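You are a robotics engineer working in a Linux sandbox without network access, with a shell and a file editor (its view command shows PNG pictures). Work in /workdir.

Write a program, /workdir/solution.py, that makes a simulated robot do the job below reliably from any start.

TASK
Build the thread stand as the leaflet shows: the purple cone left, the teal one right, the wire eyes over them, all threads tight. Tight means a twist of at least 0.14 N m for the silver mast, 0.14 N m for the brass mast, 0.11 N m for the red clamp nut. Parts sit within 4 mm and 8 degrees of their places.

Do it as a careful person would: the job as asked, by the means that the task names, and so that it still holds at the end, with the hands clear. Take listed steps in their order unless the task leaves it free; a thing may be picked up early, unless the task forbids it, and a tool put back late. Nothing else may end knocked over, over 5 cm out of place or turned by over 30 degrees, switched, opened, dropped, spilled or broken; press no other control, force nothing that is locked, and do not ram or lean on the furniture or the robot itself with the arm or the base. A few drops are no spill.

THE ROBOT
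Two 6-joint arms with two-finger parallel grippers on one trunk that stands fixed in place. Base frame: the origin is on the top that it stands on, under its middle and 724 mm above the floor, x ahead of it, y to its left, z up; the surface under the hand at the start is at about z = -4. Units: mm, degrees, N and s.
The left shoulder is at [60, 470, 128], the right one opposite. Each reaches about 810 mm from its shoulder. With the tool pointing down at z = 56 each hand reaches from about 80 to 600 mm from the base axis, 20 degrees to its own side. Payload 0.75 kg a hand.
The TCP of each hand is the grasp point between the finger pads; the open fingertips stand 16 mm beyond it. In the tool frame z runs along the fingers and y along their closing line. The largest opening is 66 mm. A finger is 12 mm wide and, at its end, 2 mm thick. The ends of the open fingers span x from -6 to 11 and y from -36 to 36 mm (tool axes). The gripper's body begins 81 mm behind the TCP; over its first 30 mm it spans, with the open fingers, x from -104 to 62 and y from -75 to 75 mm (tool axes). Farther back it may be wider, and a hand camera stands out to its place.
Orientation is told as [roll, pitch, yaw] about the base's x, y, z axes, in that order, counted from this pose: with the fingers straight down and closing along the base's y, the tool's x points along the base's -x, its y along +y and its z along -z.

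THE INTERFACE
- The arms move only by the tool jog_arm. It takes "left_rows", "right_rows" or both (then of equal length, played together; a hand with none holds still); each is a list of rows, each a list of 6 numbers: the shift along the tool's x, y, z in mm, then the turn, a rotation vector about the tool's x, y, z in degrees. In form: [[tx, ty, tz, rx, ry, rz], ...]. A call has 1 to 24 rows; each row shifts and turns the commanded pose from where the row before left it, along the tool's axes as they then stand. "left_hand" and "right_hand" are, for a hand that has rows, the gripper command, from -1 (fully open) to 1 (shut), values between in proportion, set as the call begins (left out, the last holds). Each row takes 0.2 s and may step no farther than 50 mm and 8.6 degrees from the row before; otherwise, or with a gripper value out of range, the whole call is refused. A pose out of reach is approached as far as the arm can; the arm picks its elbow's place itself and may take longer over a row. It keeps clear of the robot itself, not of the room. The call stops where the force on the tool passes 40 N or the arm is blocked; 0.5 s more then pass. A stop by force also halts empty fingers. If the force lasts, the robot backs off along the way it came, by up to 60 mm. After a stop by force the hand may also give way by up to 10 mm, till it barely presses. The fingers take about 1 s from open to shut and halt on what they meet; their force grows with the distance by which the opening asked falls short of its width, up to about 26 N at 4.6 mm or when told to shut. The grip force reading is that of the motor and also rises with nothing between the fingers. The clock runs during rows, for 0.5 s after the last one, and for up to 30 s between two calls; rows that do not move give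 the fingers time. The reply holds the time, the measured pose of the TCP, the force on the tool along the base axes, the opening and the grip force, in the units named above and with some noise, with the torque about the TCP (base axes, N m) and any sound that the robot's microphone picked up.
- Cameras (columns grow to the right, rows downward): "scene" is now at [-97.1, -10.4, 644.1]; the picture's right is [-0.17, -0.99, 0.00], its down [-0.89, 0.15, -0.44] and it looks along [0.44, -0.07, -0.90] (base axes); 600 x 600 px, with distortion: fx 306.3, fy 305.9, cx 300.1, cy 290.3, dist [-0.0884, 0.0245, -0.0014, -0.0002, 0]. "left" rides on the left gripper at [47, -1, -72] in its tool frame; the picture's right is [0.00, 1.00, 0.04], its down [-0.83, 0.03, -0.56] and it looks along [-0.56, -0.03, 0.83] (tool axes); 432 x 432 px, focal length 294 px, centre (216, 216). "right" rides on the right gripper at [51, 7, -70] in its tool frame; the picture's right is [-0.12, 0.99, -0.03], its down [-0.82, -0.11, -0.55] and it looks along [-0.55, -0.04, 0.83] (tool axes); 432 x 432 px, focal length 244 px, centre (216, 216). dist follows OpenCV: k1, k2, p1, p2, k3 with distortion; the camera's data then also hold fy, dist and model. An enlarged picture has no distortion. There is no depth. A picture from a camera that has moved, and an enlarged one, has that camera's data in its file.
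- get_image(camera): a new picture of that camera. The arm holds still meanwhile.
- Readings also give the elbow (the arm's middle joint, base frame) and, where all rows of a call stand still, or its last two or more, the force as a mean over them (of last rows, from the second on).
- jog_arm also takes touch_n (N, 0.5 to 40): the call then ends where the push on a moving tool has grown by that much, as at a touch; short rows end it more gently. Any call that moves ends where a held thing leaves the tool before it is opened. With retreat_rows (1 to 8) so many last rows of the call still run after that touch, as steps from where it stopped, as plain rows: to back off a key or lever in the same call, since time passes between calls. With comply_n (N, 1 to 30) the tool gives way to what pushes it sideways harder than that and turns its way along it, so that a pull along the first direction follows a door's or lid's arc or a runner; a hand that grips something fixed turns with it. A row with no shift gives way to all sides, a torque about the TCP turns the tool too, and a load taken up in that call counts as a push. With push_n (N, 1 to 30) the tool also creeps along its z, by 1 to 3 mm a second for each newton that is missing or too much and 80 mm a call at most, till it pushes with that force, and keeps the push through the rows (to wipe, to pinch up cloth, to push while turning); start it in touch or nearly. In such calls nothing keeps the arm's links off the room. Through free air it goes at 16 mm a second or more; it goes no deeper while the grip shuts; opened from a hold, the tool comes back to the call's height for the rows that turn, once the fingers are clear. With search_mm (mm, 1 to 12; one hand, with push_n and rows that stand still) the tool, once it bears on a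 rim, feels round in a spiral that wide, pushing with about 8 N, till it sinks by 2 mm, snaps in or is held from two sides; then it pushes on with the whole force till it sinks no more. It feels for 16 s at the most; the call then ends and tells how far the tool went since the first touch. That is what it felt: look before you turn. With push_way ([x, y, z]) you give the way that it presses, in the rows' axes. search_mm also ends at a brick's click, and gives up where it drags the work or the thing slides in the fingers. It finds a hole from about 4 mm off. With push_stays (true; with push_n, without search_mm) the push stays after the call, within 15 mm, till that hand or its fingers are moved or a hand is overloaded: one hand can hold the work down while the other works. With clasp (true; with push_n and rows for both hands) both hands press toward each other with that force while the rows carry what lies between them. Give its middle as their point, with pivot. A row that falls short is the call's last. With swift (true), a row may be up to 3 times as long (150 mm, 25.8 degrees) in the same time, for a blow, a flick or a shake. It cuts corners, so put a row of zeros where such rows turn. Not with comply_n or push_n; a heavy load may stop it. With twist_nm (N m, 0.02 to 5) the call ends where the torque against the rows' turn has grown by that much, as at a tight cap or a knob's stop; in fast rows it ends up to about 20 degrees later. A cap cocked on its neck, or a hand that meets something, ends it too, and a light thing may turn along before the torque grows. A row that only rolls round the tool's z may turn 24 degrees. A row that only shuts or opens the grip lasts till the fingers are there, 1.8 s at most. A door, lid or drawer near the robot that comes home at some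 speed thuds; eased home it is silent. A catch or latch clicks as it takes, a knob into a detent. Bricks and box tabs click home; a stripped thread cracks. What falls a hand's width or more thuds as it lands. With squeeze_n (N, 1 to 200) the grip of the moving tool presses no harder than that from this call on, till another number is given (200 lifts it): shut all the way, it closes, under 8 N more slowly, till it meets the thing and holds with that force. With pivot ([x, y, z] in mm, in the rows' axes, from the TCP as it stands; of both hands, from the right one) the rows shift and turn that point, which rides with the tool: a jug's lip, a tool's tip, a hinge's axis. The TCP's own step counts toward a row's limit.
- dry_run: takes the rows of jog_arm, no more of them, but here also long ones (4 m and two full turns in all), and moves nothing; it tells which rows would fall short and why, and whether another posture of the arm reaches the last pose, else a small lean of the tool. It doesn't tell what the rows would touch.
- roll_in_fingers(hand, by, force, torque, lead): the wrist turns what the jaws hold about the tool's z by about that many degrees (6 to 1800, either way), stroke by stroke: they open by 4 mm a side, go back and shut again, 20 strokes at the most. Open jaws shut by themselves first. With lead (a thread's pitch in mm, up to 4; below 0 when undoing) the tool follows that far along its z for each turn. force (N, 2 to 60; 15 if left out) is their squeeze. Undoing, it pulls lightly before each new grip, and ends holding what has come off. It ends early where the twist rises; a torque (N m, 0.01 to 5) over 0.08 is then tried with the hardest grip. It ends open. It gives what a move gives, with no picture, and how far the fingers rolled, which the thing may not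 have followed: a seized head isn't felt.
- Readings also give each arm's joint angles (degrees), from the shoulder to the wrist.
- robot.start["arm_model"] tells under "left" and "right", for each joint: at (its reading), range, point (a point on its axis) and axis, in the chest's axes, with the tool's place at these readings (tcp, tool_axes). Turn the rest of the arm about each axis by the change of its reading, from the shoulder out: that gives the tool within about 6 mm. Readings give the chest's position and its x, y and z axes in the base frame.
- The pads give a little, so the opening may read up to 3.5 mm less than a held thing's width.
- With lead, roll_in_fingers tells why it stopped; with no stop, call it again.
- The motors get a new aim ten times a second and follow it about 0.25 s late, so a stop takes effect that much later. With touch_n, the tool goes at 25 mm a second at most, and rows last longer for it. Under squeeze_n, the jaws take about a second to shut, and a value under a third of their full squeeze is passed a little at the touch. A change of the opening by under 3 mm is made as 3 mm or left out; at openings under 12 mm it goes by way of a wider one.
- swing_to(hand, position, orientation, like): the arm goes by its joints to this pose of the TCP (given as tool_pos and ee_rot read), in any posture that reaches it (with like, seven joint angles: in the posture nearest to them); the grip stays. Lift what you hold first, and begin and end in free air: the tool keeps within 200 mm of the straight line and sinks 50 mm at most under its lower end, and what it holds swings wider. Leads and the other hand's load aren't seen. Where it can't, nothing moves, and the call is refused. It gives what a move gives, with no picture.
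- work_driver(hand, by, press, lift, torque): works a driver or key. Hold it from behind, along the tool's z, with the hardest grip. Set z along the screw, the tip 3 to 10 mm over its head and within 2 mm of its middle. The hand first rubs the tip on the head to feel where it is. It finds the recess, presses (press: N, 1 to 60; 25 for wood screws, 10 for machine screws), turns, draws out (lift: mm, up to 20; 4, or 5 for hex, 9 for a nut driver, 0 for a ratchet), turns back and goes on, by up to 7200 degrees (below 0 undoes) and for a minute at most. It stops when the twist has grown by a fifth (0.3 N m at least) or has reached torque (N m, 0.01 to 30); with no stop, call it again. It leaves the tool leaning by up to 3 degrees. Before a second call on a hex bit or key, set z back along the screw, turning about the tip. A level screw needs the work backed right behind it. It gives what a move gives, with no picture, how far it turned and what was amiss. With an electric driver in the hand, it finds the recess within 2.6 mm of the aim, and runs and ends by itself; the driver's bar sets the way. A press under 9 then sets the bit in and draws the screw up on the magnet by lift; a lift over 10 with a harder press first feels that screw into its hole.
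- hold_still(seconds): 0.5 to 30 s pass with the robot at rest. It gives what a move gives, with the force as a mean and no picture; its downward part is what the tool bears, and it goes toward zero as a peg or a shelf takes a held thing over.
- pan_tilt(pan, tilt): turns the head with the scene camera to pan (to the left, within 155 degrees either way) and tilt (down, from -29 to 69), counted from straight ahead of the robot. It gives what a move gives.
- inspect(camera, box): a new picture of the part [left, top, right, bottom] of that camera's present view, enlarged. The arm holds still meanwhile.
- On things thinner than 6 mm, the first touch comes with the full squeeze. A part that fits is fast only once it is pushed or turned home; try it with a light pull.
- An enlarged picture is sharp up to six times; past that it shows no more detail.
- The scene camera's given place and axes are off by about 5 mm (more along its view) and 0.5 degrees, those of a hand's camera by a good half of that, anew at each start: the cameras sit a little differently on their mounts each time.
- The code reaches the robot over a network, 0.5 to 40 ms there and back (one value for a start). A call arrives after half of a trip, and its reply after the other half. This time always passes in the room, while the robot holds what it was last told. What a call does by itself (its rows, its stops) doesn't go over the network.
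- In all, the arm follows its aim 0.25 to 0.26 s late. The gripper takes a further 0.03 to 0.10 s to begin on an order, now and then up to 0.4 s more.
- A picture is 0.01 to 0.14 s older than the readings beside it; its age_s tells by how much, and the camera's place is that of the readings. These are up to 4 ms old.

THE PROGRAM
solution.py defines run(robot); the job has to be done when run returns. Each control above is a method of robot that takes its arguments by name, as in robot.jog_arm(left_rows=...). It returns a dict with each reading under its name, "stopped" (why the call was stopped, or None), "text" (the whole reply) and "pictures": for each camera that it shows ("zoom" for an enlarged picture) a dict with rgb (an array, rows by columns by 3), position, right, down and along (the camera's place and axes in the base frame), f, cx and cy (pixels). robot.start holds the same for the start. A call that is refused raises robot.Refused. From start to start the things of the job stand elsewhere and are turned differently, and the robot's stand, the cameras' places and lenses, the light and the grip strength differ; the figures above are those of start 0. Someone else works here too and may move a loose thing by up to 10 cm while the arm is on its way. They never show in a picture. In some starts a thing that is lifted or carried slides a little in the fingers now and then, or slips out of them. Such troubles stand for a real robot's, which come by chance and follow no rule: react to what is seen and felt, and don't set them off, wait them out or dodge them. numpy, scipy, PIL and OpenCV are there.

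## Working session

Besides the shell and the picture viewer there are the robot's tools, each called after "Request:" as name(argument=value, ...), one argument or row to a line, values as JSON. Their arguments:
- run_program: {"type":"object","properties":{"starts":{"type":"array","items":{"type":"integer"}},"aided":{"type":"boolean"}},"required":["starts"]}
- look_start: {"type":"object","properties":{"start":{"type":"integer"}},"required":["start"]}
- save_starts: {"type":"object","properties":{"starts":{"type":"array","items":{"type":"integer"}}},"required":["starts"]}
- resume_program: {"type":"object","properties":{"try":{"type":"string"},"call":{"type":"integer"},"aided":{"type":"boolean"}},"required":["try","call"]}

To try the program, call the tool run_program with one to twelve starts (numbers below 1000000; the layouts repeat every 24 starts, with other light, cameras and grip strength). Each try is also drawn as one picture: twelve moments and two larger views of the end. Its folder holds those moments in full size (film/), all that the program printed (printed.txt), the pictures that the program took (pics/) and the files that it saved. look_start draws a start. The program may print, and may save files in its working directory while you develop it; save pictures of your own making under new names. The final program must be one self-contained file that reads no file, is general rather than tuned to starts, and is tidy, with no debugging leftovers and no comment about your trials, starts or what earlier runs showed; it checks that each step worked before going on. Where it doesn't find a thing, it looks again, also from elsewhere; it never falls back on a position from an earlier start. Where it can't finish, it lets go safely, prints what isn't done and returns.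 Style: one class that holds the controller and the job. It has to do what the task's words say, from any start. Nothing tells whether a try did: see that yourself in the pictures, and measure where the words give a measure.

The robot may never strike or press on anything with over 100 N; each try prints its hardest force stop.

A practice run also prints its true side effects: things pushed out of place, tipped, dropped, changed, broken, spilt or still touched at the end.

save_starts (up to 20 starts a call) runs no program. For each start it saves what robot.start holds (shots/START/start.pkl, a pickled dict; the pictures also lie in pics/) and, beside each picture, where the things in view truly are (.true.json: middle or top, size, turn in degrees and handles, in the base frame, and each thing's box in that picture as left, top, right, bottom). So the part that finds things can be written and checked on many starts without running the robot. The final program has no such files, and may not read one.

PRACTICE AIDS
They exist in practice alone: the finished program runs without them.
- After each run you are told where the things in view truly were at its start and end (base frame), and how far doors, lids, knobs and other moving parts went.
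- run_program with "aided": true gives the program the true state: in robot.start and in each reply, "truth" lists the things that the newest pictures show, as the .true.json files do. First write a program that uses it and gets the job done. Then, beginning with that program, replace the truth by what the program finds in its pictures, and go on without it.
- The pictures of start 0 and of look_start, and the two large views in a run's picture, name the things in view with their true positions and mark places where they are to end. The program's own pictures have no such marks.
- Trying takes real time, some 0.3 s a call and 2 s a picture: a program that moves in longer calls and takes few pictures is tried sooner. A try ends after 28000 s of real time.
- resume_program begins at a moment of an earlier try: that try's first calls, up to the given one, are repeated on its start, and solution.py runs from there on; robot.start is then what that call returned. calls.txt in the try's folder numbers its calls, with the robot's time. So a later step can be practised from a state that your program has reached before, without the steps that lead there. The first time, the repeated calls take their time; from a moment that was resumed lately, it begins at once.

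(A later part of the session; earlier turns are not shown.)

View /workdir/pics/m.png

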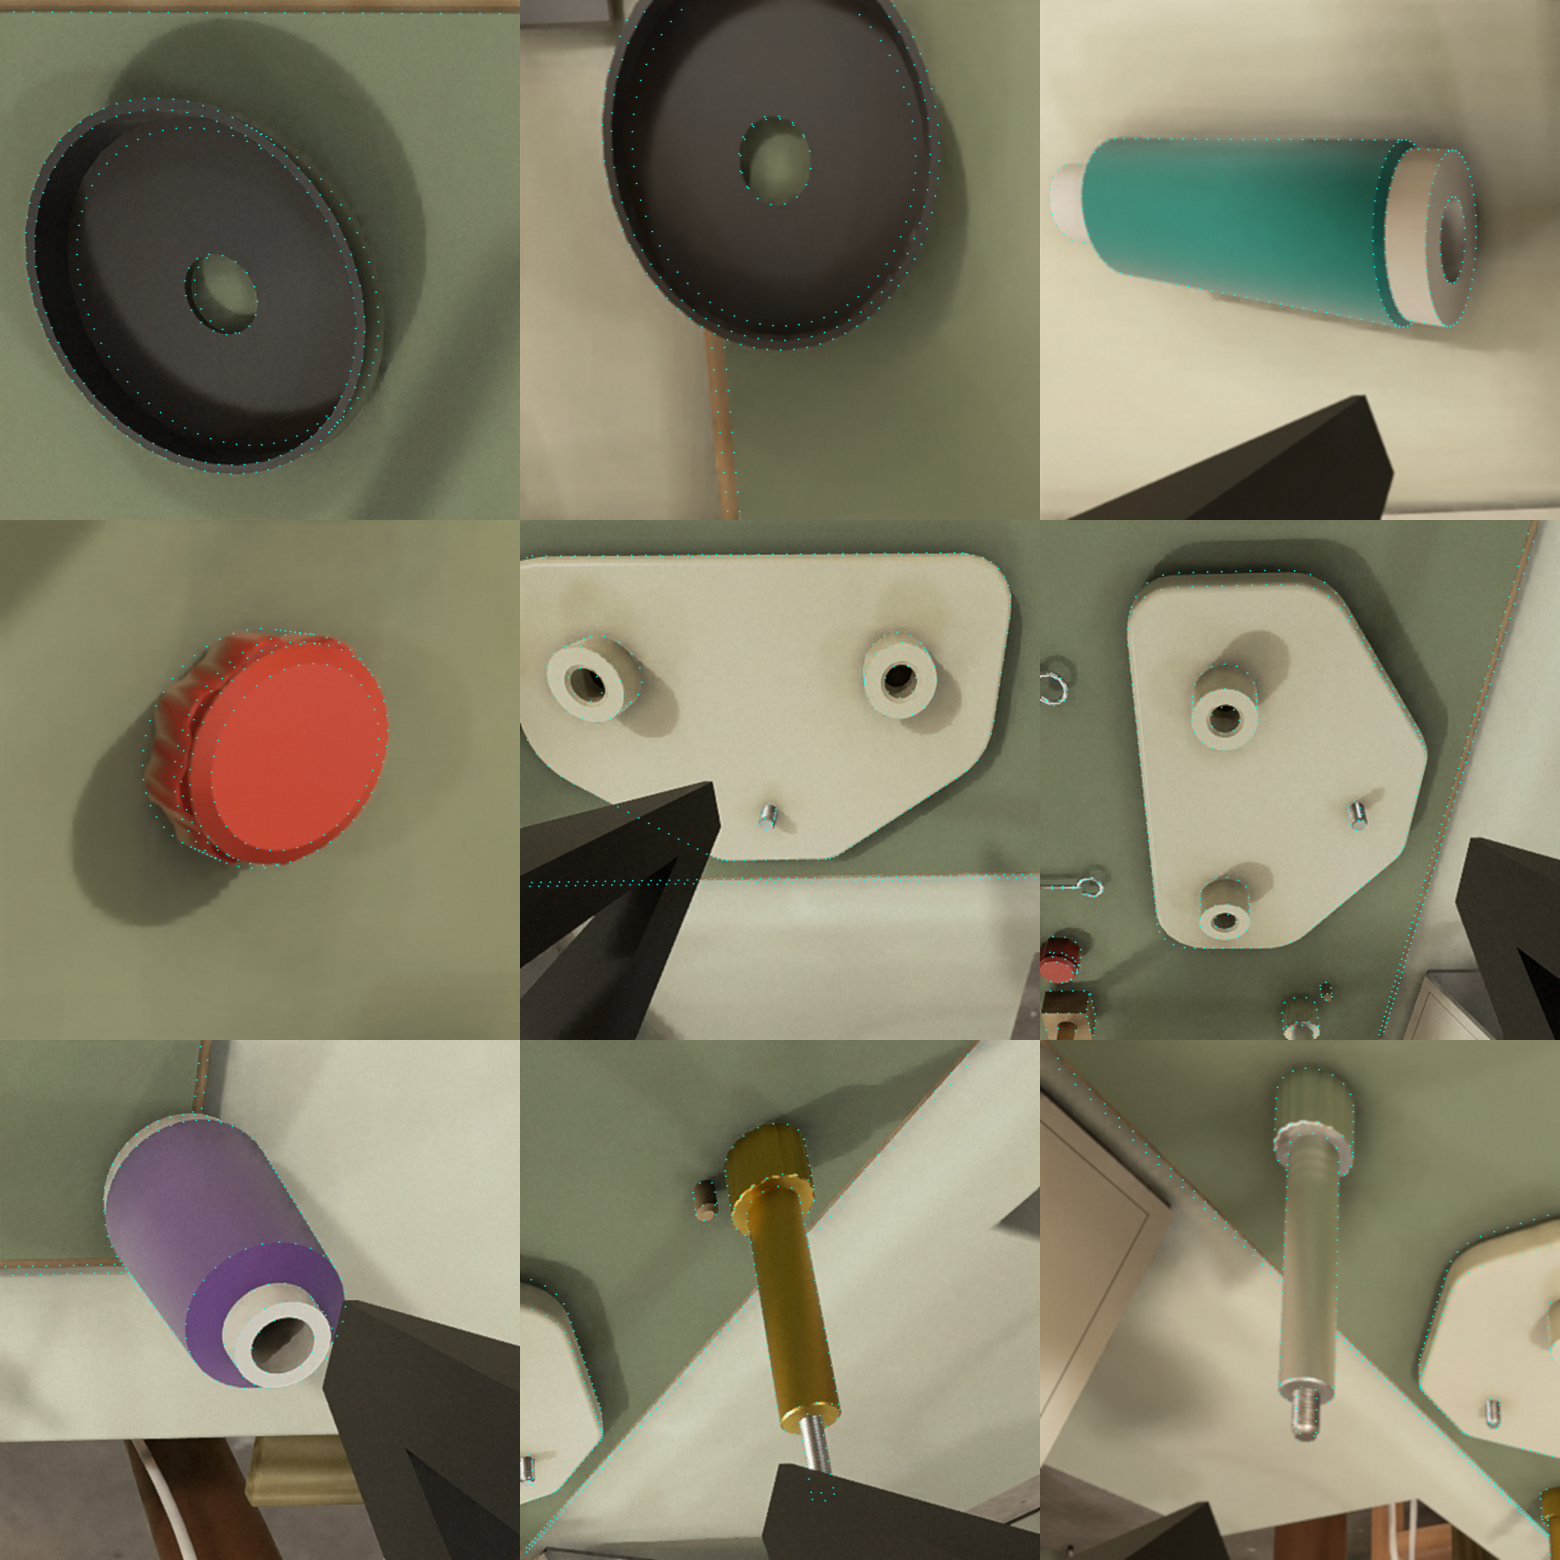

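```bash
cd /workdir && ls -la . dev dev/src runs && cat dev/src/a_head.py
```

```text
.:
total 56
drwxr-xr-x  7 agent agent  4096 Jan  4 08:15 .
drwxr-xr-x 22 root  root   4096 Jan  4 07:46 ..
drwxr-xr-x  4 agent agent  4096 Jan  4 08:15 dev
-rw-r--r--  1 agent agent   665 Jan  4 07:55 mont.py
drwxr-xr-x  2 agent agent  4096 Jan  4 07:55 pics
drwxr-xr-x 22 agent agent  4096 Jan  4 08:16 runs
drwxr-xr-x 26 agent agent  4096 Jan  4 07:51 shots
-rw-r--r--  1 agent agent 18580 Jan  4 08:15 solution.py
drwxr-xr-x  3 agent agent  4096 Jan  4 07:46 start0

dev:
total 770092
drwxr-xr-x 4 agent agent      4096 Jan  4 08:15 .
drwxr-xr-x 7 agent agent      4096 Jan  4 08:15 ..
drwxr-xr-x 2 agent agent      4096 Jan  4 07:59 __pycache__
-rw-r--r-- 1 agent agent       424 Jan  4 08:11 a1.py
-rw-r--r-- 1 agent agent       511 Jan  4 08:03 b0.py
-rw-r--r-- 1 agent agent 393881625 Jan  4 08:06 ba.pkl
-rw-r--r-- 1 agent agent      5323 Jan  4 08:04 ba.py
-rw-r--r-- 1 agent agent 393881625 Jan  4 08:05 ba1.pkl
-rw-r--r-- 1 agent agent      5515 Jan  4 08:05 ba2.py
-rw-r--r-- 1 agent agent      1502 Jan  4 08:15 collect.py
-rw-r--r-- 1 agent agent      2230 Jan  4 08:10 k1.py
-rw-r--r-- 1 agent agent      2417 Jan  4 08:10 k2.py
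-rw-r--r-- 1 agent agent      2799 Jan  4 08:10 k3.py
-rw-r--r-- 1 agent agent    358973 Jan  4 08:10 k_008_start0.pkl
-rw-r--r-- 1 agent agent    363674 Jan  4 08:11 k_008_start3.pkl
-rw-r--r-- 1 agent agent      1999 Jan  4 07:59 kin.py
-rw-r--r-- 1 agent agent      3681 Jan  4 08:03 shapes0.py
drwxr-xr-x 2 agent agent      4096 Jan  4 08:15 src
-rw-r--r-- 1 agent agent      6279 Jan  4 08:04 vis.py

dev/src:
total 28
drwxr-xr-x 2 agent agent  4096 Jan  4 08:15 .
drwxr-xr-x 4 agent agent  4096 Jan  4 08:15 ..
-rw-r--r-- 1 agent agent 17078 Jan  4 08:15 a_head.py

runs:
total 88
drwxr-xr-x 22 agent agent 4096 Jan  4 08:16 .
drwxr-xr-x  7 agent agent 4096 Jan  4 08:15 ..
drwxr-xr-x  3 agent agent 4096 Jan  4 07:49 002_start0
drwxr-xr-x  4 agent agent 4096 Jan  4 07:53 004_start0
drwxr-xr-x  4 agent agent 4096 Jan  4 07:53 005_start0
drwxr-xr-x  4 agent agent 4096 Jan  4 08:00 006_start0
drwxr-xr-x  4 agent agent 4096 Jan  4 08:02 007_start0
drwxr-xr-x  4 agent agent 4096 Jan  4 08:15 008_start0
drwxr-xr-x  4 agent agent 4096 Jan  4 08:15 008_start3
drwxr-xr-x  4 agent agent 4096 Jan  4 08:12 009_start3
drwxr-xr-x  4 agent agent 4096 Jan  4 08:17 010_start0
drwxr-xr-x  4 agent agent 4096 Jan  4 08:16 010_start10
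drwxr-xr-x  4 agent agent 4096 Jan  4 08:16 010_start12
drwxr-xr-x  4 agent agent 4096 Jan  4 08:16 010_start14
drwxr-xr-x  4 agent agent 4096 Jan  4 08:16 010_start15
drwxr-xr-x  4 agent agent 4096 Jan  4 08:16 010_start17
drwxr-xr-x  4 agent agent 4096 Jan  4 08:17 010_start19
drwxr-xr-x  4 agent agent 4096 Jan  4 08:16 010_start2
drwxr-xr-x  4 agent agent 4096 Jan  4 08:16 010_start5
drwxr-xr-x  4 agent agent 4096 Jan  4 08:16 010_start6
drwxr-xr-x  4 agent agent 4096 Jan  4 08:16 010_start7
drwxr-xr-x  4 agent agent 4096 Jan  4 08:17 010_start9
"""Builds the thread stand: masts, spindles, saucers, cones, guide bar and clamp nut.

Every part has an outline model. One Kalman filter matches the models to the edges in the
pictures of all three cameras, and so learns the places of the parts together with the errors
of the arms and the cameras. The world frame is the top of the parts board. Its unit is the
millimetre of the models; the robot is scaled to it, since the kit's true size is not known.
"""
from itertools import product
from types import SimpleNamespace as Bag

import cv2
import numpy as np
from scipy.spatial import cKDTree
from scipy.spatial.transform import Rotation

DEG = np.pi / 180
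SAME = np.eye(4)


# ---------------------------------------------------------------- rigid motions

def pose(position=(0, 0, 0), axes=np.eye(3)):
    position, axes = np.asarray(position, float), np.asarray(axes, float)
    out = np.zeros(np.broadcast_shapes(position.shape[:-1], axes.shape[:-2]) + (4, 4))
    out[..., :3, :3], out[..., :3, 3], out[..., 3, 3] = axes, position, 1
    return out


def shift(x=0, y=0, z=0):
    return pose([x, y, z])


def spin(axis, angle):
    """Turn about the x, y or z axis; the angle may be an array."""
    i, j = {"x": (1, 2), "y": (2, 0), "z": (0, 1)}[axis]
    out = np.tile(SAME, np.shape(angle) + (1, 1))
    out[..., i, i] = out[..., j, j] = np.cos(angle)
    out[..., j, i], out[..., i, j] = np.sin(angle), -np.sin(angle)
    return out


def motion(step):
    """Pose from a shift and a rotation vector."""
    step = np.asarray(step, float)
    return pose(step[..., :3], Rotation.from_rotvec(step[..., 3:]).as_matrix())


def step_of(place):
    return np.r_[place[:3, 3], Rotation.from_matrix(place[:3, :3]).as_rotvec()]


def inv(place):
    return np.linalg.inv(place)


def carry(place, points):
    points = np.asarray(points, float)
    origin = place[..., :3, 3] if points.ndim == 1 else place[..., None, :3, 3]
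    return points @ np.swapaxes(place[..., :3, :3], -1, -2) + origin


def scaled(place, factor):
    return pose(place[..., :3, 3] * factor, place[..., :3, :3])


def adjoint(place):
    """Maps a small step in the axes of a pose to a twist about the world's origin."""
    axes = place[:3, :3]
    return np.block([[axes, np.cross(place[:3, 3], axes.T).T], [np.zeros((3, 3)), axes]])


def length(vectors):
    return np.linalg.norm(vectors, axis=-1)


def unit(vectors):
    return vectors / (length(vectors)[..., None] + 1e-12)


def spread(mm, degrees):
    return np.r_[np.ones(3) * mm, np.ones(3) * degrees * DEG]


def lean(place):
    """Angle between a pose's z axis and the vertical, in degrees."""
    return np.arccos(np.clip(place[2, 2], -1, 1)) / DEG


DOWN = spin("y", np.pi)


# ---------------------------------------------------------------- solids

def lathe(profile, at=SAME):
    """Solid of revolution; the profile runs anticlockwise in (radius, height)."""
    corners = np.array(profile, float)
    way = unit(np.diff(corners, axis=0))
    return Bag(round=True, at=at, corners=corners, normals=way[:, ::-1] * [1, -1])


def prism(polygon, low, high, at=SAME):
    """Upright solid over a convex, anticlockwise polygon."""
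    corners = np.array(polygon, float)
    way = unit(np.roll(corners, -1, 0) - corners)
    return Bag(round=False, at=at, corners=corners, normals=way[:, ::-1] * [1, -1],
               low=low, high=high)


def block(half_x, half_y, low, high, at=SAME):
    return prism(np.array([(-1, -1), (1, -1), (1, 1), (-1, 1)]) * [half_x, half_y], low, high, at)


def rounded(corners):
    """Polygon from corners given as (x, y, radius)."""
    points, out = np.array(corners, float)[:, :2], []
    for i, (_, _, radius) in enumerate(corners):
        into = unit(points[i] - points[i - 1])
        bend = np.arccos(into @ unit(points[(i + 1) % len(points)] - points[i]))
        centre = points[i] + radius * (into[::-1] * [-1, 1] - into * np.tan(bend / 2))
        angles = np.arctan2(-into[0], into[1]) + np.linspace(0, bend, 5)
        out.extend(centre + radius * np.c_[np.cos(angles), np.sin(angles)])
    return out


def ring(radius, height, gap):
    angles = np.linspace(0, 2 * np.pi, max(int(2 * np.pi * radius / gap), 4), endpoint=False)
    cos, sin = np.cos(angles), np.sin(angles)
    return np.c_[radius * cos, radius * sin, 0 * cos + height], np.c_[-sin, cos, 0 * cos]


def line(start, end, gap):
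    start, way = np.asarray(start, float), np.subtract(end, start)
    count = int(length(way) / gap + 0.7)
    return start + (np.arange(count)[:, None] + 0.5) / max(count, 1) * way, \
        np.tile(unit(way), (count, 1))


def edges(solid, eye, gap):
    """Points and tangents on those rims and silhouettes of a solid that face an eye."""
    corners, normals, found = solid.corners, solid.normals, [np.zeros((2, 0, 3))]
    if solid.round:
        for i, (radius, height) in enumerate(corners[1:-1]):
            points, ways = ring(radius, height, gap)
            sight = np.c_[points[:, :2] @ eye[:2] / radius - radius, eye[2] - points[:, 2]]
            facing = (sight @ normals[i:i + 2].T).max(1) > 0
            found.append((points[facing], ways[facing]))
        for low, high, (out, up) in zip(corners, corners[1:], normals):
            if out > 0.05:
                cos = (low[0] - up / out * (eye[2] - low[1])) / (length(eye[:2]) + 1e-9)
                for side in (1, -1) if abs(cos) < 1 else ():
                    angle = np.arctan2(eye[1], eye[0]) + side * np.arccos(cos)
                    plane = np.array([[np.cos(angle), np.sin(angle), 0], [0, 0, 1]])
                    found.append(line(low @ plane, high @ plane, gap))
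    else:
        facing = ((eye[:2] - corners) * normals).sum(1) > 0
        for i, (one, two) in enumerate(zip(corners, np.roll(corners, -1, 0))):
            for height, open_to in ((solid.low, eye[2] < solid.low),
                                    (solid.high, eye[2] > solid.high)):
                if facing[i] or open_to:
                    found.append(line([*one, height], [*two, height], gap))
            if facing[i] != facing[i - 1] or facing[i] and normals[i] @ normals[i - 1] < 0.5:
                found.append(line([*one, solid.low], [*one, solid.high], gap))
    return tuple(np.vstack(column) for column in zip(*found))


def hides(solid, points, eye):
    """Tells for which of the points the solid stands in the line of sight."""
    far, way = length(eye - points)[:, None], unit(eye - points)
    corners, normals, near = solid.corners, solid.normals, 1.5
    with np.errstate(all="ignore"):
        if not solid.round:
            faces = np.vstack([np.c_[normals, np.zeros(len(normals))], [0, 0, 1], [0, 0, -1]])
            levels = np.r_[(normals * corners).sum(1), solid.high, -solid.low] - 0.1
            rate = way @ faces.T
            hit = (levels - points @ faces.T) / rate
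            return np.where(rate < 0, hit, near).max(1).clip(near) < \
                np.minimum(np.where(rate >= 0, hit, far), far).min(1)
        out, up = normals.T
        level = (normals * corners[:-1]).sum(1) - up * points[:, 2:]
        rate = -up * way[:, 2:]
        a = out ** 2 * (way[:, :2] ** 2).sum(1)[:, None] - rate ** 2
        b = out ** 2 * (way[:, :2] * points[:, :2]).sum(1)[:, None] - level * rate
        c = out ** 2 * (points[:, :2] ** 2).sum(1)[:, None] - level ** 2
        hit = (np.sqrt(b * b - a * c + 1e-9) * [[[1]], [[-1]]] - b) / a
        spot = points[:, None] + hit[..., None] * way[:, None]
        spot = np.stack([np.hypot(spot[..., 0], spot[..., 1]), spot[..., 2]], -1) - corners[:-1]
        sides = np.diff(corners, axis=0)
        share = (spot * sides).sum(-1) / (sides ** 2).sum(1)
        return ((hit > near) & (hit < far) & (abs(share - 0.5) <= 0.5)
                & (abs((spot * normals).sum(-1)) < 0.01)).any((0, 2))


def skin(solids, gap):
    """Points all over the surface of some solids."""
    cloud = []
    for solid in solids:
        corners = solid.corners
        if solid.round:
            rims = np.vstack([corners] + [line(a, b, gap)[0] for a, b in zip(corners, corners[1:])])
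            points = np.vstack([ring(radius, height, gap)[0] for radius, height in rims])
        else:
            rim = np.vstack([corners] + [line(a, b, gap)[0]
                                         for a, b in zip(corners, np.roll(corners, -1, 0))])
            top = np.array(list(product(*map(np.arange, rim.min(0), rim.max(0), (gap, gap)))))
            top = top[(((top[:, None] - corners) * solid.normals).sum(2) < 0).all(1)]
            points = np.vstack([np.c_[top, np.full(len(top), solid.high)]]
                               + [np.c_[rim, np.full(len(rim), height)]
                                  for height in np.r_[solid.low:solid.high:gap, solid.high]])
        cloud.append(carry(solid.at, points))
    return np.vstack(cloud)


# ---------------------------------------------------------------- the kit

TABLE = -11.3
BOARD = (133.0, 313.3)
PLATE, STUD_X, STUD_TOP = 13.7, 35.3, 28.0
BOSS_X, BOSS_Y, BOSS_TOP = -26.2, 57.2, 33.8
SILVER_TOP, BRASS_TOP, BAR_TOP = 101.9, 94.3, 11.6


def mast(shoulder, top):
    return [lathe([(0, 0), (11.7, 0), (11.7, 19.9), (7.5, 19.9), (7.5, shoulder),
                   (2.8, shoulder), (2.8, top), (0, top)])]


SHAPES = {
    "board": [block(*BOARD, TABLE, -1), block(129.9, 310.2, -1.1, 0)]
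    + [block(14.9, 14.9, 0, 18.7, shift(-86, y)) for y in (171.5, -171.5)]
    + [lathe([(0, 0), (3.3, 0), (3.3, 9.4), (0, 9.4)], shift(85.3, y)) for y in (152.4, -152.4)],
    "foot": [prism(rounded([(-64.2, -99.7, 18), (11.4, -99.7, 27), (63.9, -28.4, 15),
                            (63.9, 28.4, 15), (11.4, 99.7, 27), (-64.2, 99.7, 18)]), 0, PLATE),
             lathe([(2.9, PLATE), (2.9, STUD_TOP), (0, STUD_TOP)], shift(STUD_X))]
    + [lathe([(0, PLATE), (13.1, PLATE), (13.1, BOSS_TOP), (7.4, BOSS_TOP), (5.8, BOSS_TOP - 1.6),
              (5.8, PLATE)], shift(BOSS_X, y)) for y in (BOSS_Y, -BOSS_Y)],
    "silver": mast(SILVER_TOP, 115.7),
    "brass": mast(BRASS_TOP, 117.7),
    "spindle": [lathe([(0, 0), (3.9, 0), (5.7, 1.8), (5.7, 117.1), (3.9, 118.9), (0, 118.9)])],
    "saucer": [lathe([(6.3, 2), (6.3, 0), (24, 0), (27.8, 3), (28, 13.3), (26.4, 13.3), (26, 3.8),
                      (6.3, 3.8), (6.3, 2)])],
    "cone": [lathe([(6.5, 12), (11.3, 0), (22.8, 0), (22.2, 10.3), (24.2, 12.4), (17.4, 87.6),
                    (10.1, 91.7), (10.1, 101), (6.5, 101), (6.5, 12)])],
    "bar": [block(11.3, 74.1, 0, BAR_TOP), lathe([(4, BAR_TOP), (3.4, BAR_TOP), (3.4, 0)])]
    + [lathe([(0.9, 11.3), (0.9, 52.5)], shift(0, y, 6) @ spin("y", -90 * DEG))
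       for y in (BOSS_Y, -BOSS_Y)]
    + [lathe([(6.4, -0.5), (7.3, 0), (5.5, 0), (6.4, -0.5)], shift(-59.1, y, 6))
       for y in (BOSS_Y, -BOSS_Y)],
    "nut": [lathe([(0, 0), (12.7, 0), (12.7, 12.8), (11.9, 16.1), (10, 18), (0, 18)])],
}


# ---------------------------------------------------------------- the arms

UPPER_ARM, FOREARM, HAND = 305.85, 300.0, 199.9
LIMITS = np.array([(-170, 170), (-88, 77), (14, 163), (-165, 165), (12, 123), (-170, 170)]) * DEG
OPEN = 66.0


def links(joints):
    """Frames of the six joints (the last is the tool's), from the shoulder."""
    yaw, lift, elbow, roll, wrist, twist = np.moveaxis(joints, -1, 0)
    frames = [spin("z", yaw)]
    for reach, axis, angle in ((0, "y", lift), (UPPER_ARM, "y", elbow), (FOREARM, "z", roll),
                               (0, "y", wrist), (HAND, "z", twist)):
        frames.append(frames[-1] @ shift(z=reach) @ spin(axis, angle))
    return frames


def joint_axes(frames):
    return np.stack([frame[..., :3, k] for frame, k in zip(frames, (2, 1, 1, 2, 1, 2))], -2)


def joints_for(tool):
    """Elbow-up joint angles for tool poses given from the shoulder."""
    x, y, z = np.moveaxis(tool[..., :3, 3] - HAND * tool[..., :3, 2], -1, 0)
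    cos = (x * x + y * y + z * z - UPPER_ARM ** 2 - FOREARM ** 2) / (2 * UPPER_ARM * FOREARM)
    yaw, elbow = np.arctan2(y, x), np.arccos(np.clip(cos, -1, 1))
    lift = np.arctan2(np.hypot(x, y), z) \
        - np.arctan2(FOREARM * np.sin(elbow), UPPER_ARM + FOREARM * np.cos(elbow))
    rest = spin("y", -lift - elbow) @ spin("z", -yaw) @ tool
    return np.stack([yaw, lift, elbow, np.arctan2(rest[..., 1, 2], rest[..., 0, 2]),
                     np.arccos(np.clip(rest[..., 2, 2], -1, 1)),
                     np.arctan2(rest[..., 2, 1], -rest[..., 2, 0])], -1)


def weight_on(joints):
    """Rough torque of the arm's own weight on each joint, in N m."""
    frames = links(joints)
    spots, axes = np.stack([frame[..., :3, 3] for frame in frames], -2), joint_axes(frames)
    torque = 0
    for link, newtons, along in ((1, 8, 200), (2, 7.5, 180), (4, 7, 90)):
        lever = carry(frames[link], [0, 0, along])[..., None, :] - spots
        torque = torque + (np.cross(lever, [0, 0, -newtons]) * axes).sum(-1) * (np.arange(6) <= link)
    return torque / 1000


def sag(joints):
    """How far the joints hang from their aim."""
    return weight_on(joints) * np.array([0, 0.19, 0.17, 0.4, 0.4, 0]) * DEG


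def stiction(joints):
    """How far the aim has to lead before the joints follow."""
    return (np.array([0.27, 0.25, 0.25, 0.18, 0.16, 0.2]) + 0.065 * abs(weight_on(joints))) * DEG


def hand_balls(opening):
    """The fingers, the gripper and its cameras as balls (x, y, z, radius) in the tool frame."""
    balls = [(0, y, -98, 21) for y in np.linspace(-60, 60, 7)]
    balls += [(0, 0, -135, 36), (0, 0, -170, 36), (52, 0, -82, 17), (32, 0, -100, 17),
              (-45, 0, -135, 20), (-85, 0, -140, 35)]
    for z in (13, 8, 2, -5, -14, -25, -38, -54, -70):
        radius, half = np.clip(1 + 0.18 * (16 - z), 3, 14), min(6 + 0.28 * (16 - z), 24)
        across = np.linspace(radius / 2 - half, half - radius / 2, int(1.4 * half / radius) + 1)
        balls += [(x, side * (opening / 2 + radius - 1.5), z, radius)
                  for x in across for side in (1, -1)]
    return np.array(balls)


# ---------------------------------------------------------------- pictures

def camera_pose(picture):
    axes = np.c_[picture["right"], picture["down"], picture["along"]]
    return pose(picture["position"], Rotation.from_matrix(axes).as_matrix())


def gradients(image):
    """Colour gradients; differences of hue count more than those of light."""
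    image = np.log(cv2.GaussianBlur(image.astype(np.float32), (0, 0), 0.8) + 40)
    image = 2.5 * image - 1.5 * image.mean(2, keepdims=True)
    return cv2.Sobel(image, -1, 1, 0) / 4, cv2.Sobel(image, -1, 0, 1) / 4


def edge_field(view, shrink):
    """Edge directions of the shrunk picture as complex numbers of the doubled angle."""
    if shrink not in view.fields:
        dx, dy = gradients(cv2.resize(view.rgb, None, fx=1 / shrink, fy=1 / shrink,
                                      interpolation=cv2.INTER_AREA))
        slope = dx + 1j * dy
        view.fields[shrink] = (slope ** 2).sum(2) / ((abs(slope) ** 2).sum(2) + 0.01)
    return view.fields[shrink]


def pixels(view, points):
    """Pixels of points that are given in the camera's frame."""
    return view.centre + view.focal * points[..., :2] / np.maximum(points[..., 2:], 1)


def pixel_normals(points, ways):
    return unit(ways[..., :2] * points[..., 2:] - points[..., :2] * ways[..., 2:])[..., ::-1] * [-1, 1]


def values_at(image, spots):
    """The image's values at some pixels; zero outside it."""
    x, y = np.moveaxis(np.rint(spots).astype(int), -1, 0)
    inside = (x >= 0) & (y >= 0) & (x < image.shape[1]) & (y < image.shape[0])
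    found = image[y * inside, x * inside]
    found[~inside] = 0
    return found


def edge_score(view, points, ways, grain):
    """Sum over outline points (camera frame) of their agreement with the edges nearby."""
    shrink = max(1, round(grain * view.focal / max(np.median(points[..., 0, 2]), 40)))
    normals = pixel_normals(points, ways)
    field = values_at(edge_field(view, shrink), (pixels(view, points) + 0.5) / shrink - 0.5)
    return (field * (normals[..., 0] - 1j * normals[..., 1]) ** 2).real.sum(-1)


def edges_near(view, spots, normals, reach):
    """Offsets and strengths of the four best edges along each normal."""
    steps = np.arange(-reach - 1, reach + 2)
    where = (spots[:, None] + steps[:, None] * normals[:, None]).astype(np.float32)
    dx, dy, light = (cv2.remap(image, where, None, cv2.INTER_LINEAR)
                     for image in (*view.slopes, view.light))
    nx, ny = normals.T[..., None, None]
    across, along = length(dx * nx + dy * ny), length(dy * nx - dx * ny)
    strength = np.clip((across - 0.025) / 0.08, 0, 1) * np.clip(2 - 4 * along / (across + 1e-6), 0, 1)
    before, here, after = ((across * light)[:, k:k + len(steps) - 2] for k in range(3))
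    peak = (here > before) & (here >= after)
    offsets = steps[1:-1] + peak * 0.5 * (before - after) / np.minimum(before - 2 * here + after, -1e-6)
    strength = strength[:, 1:-1] * peak
    best = np.argsort(-strength, 1)[:, :4]
    return np.take_along_axis(offsets, best, 1), np.take_along_axis(strength, best, 1)
```

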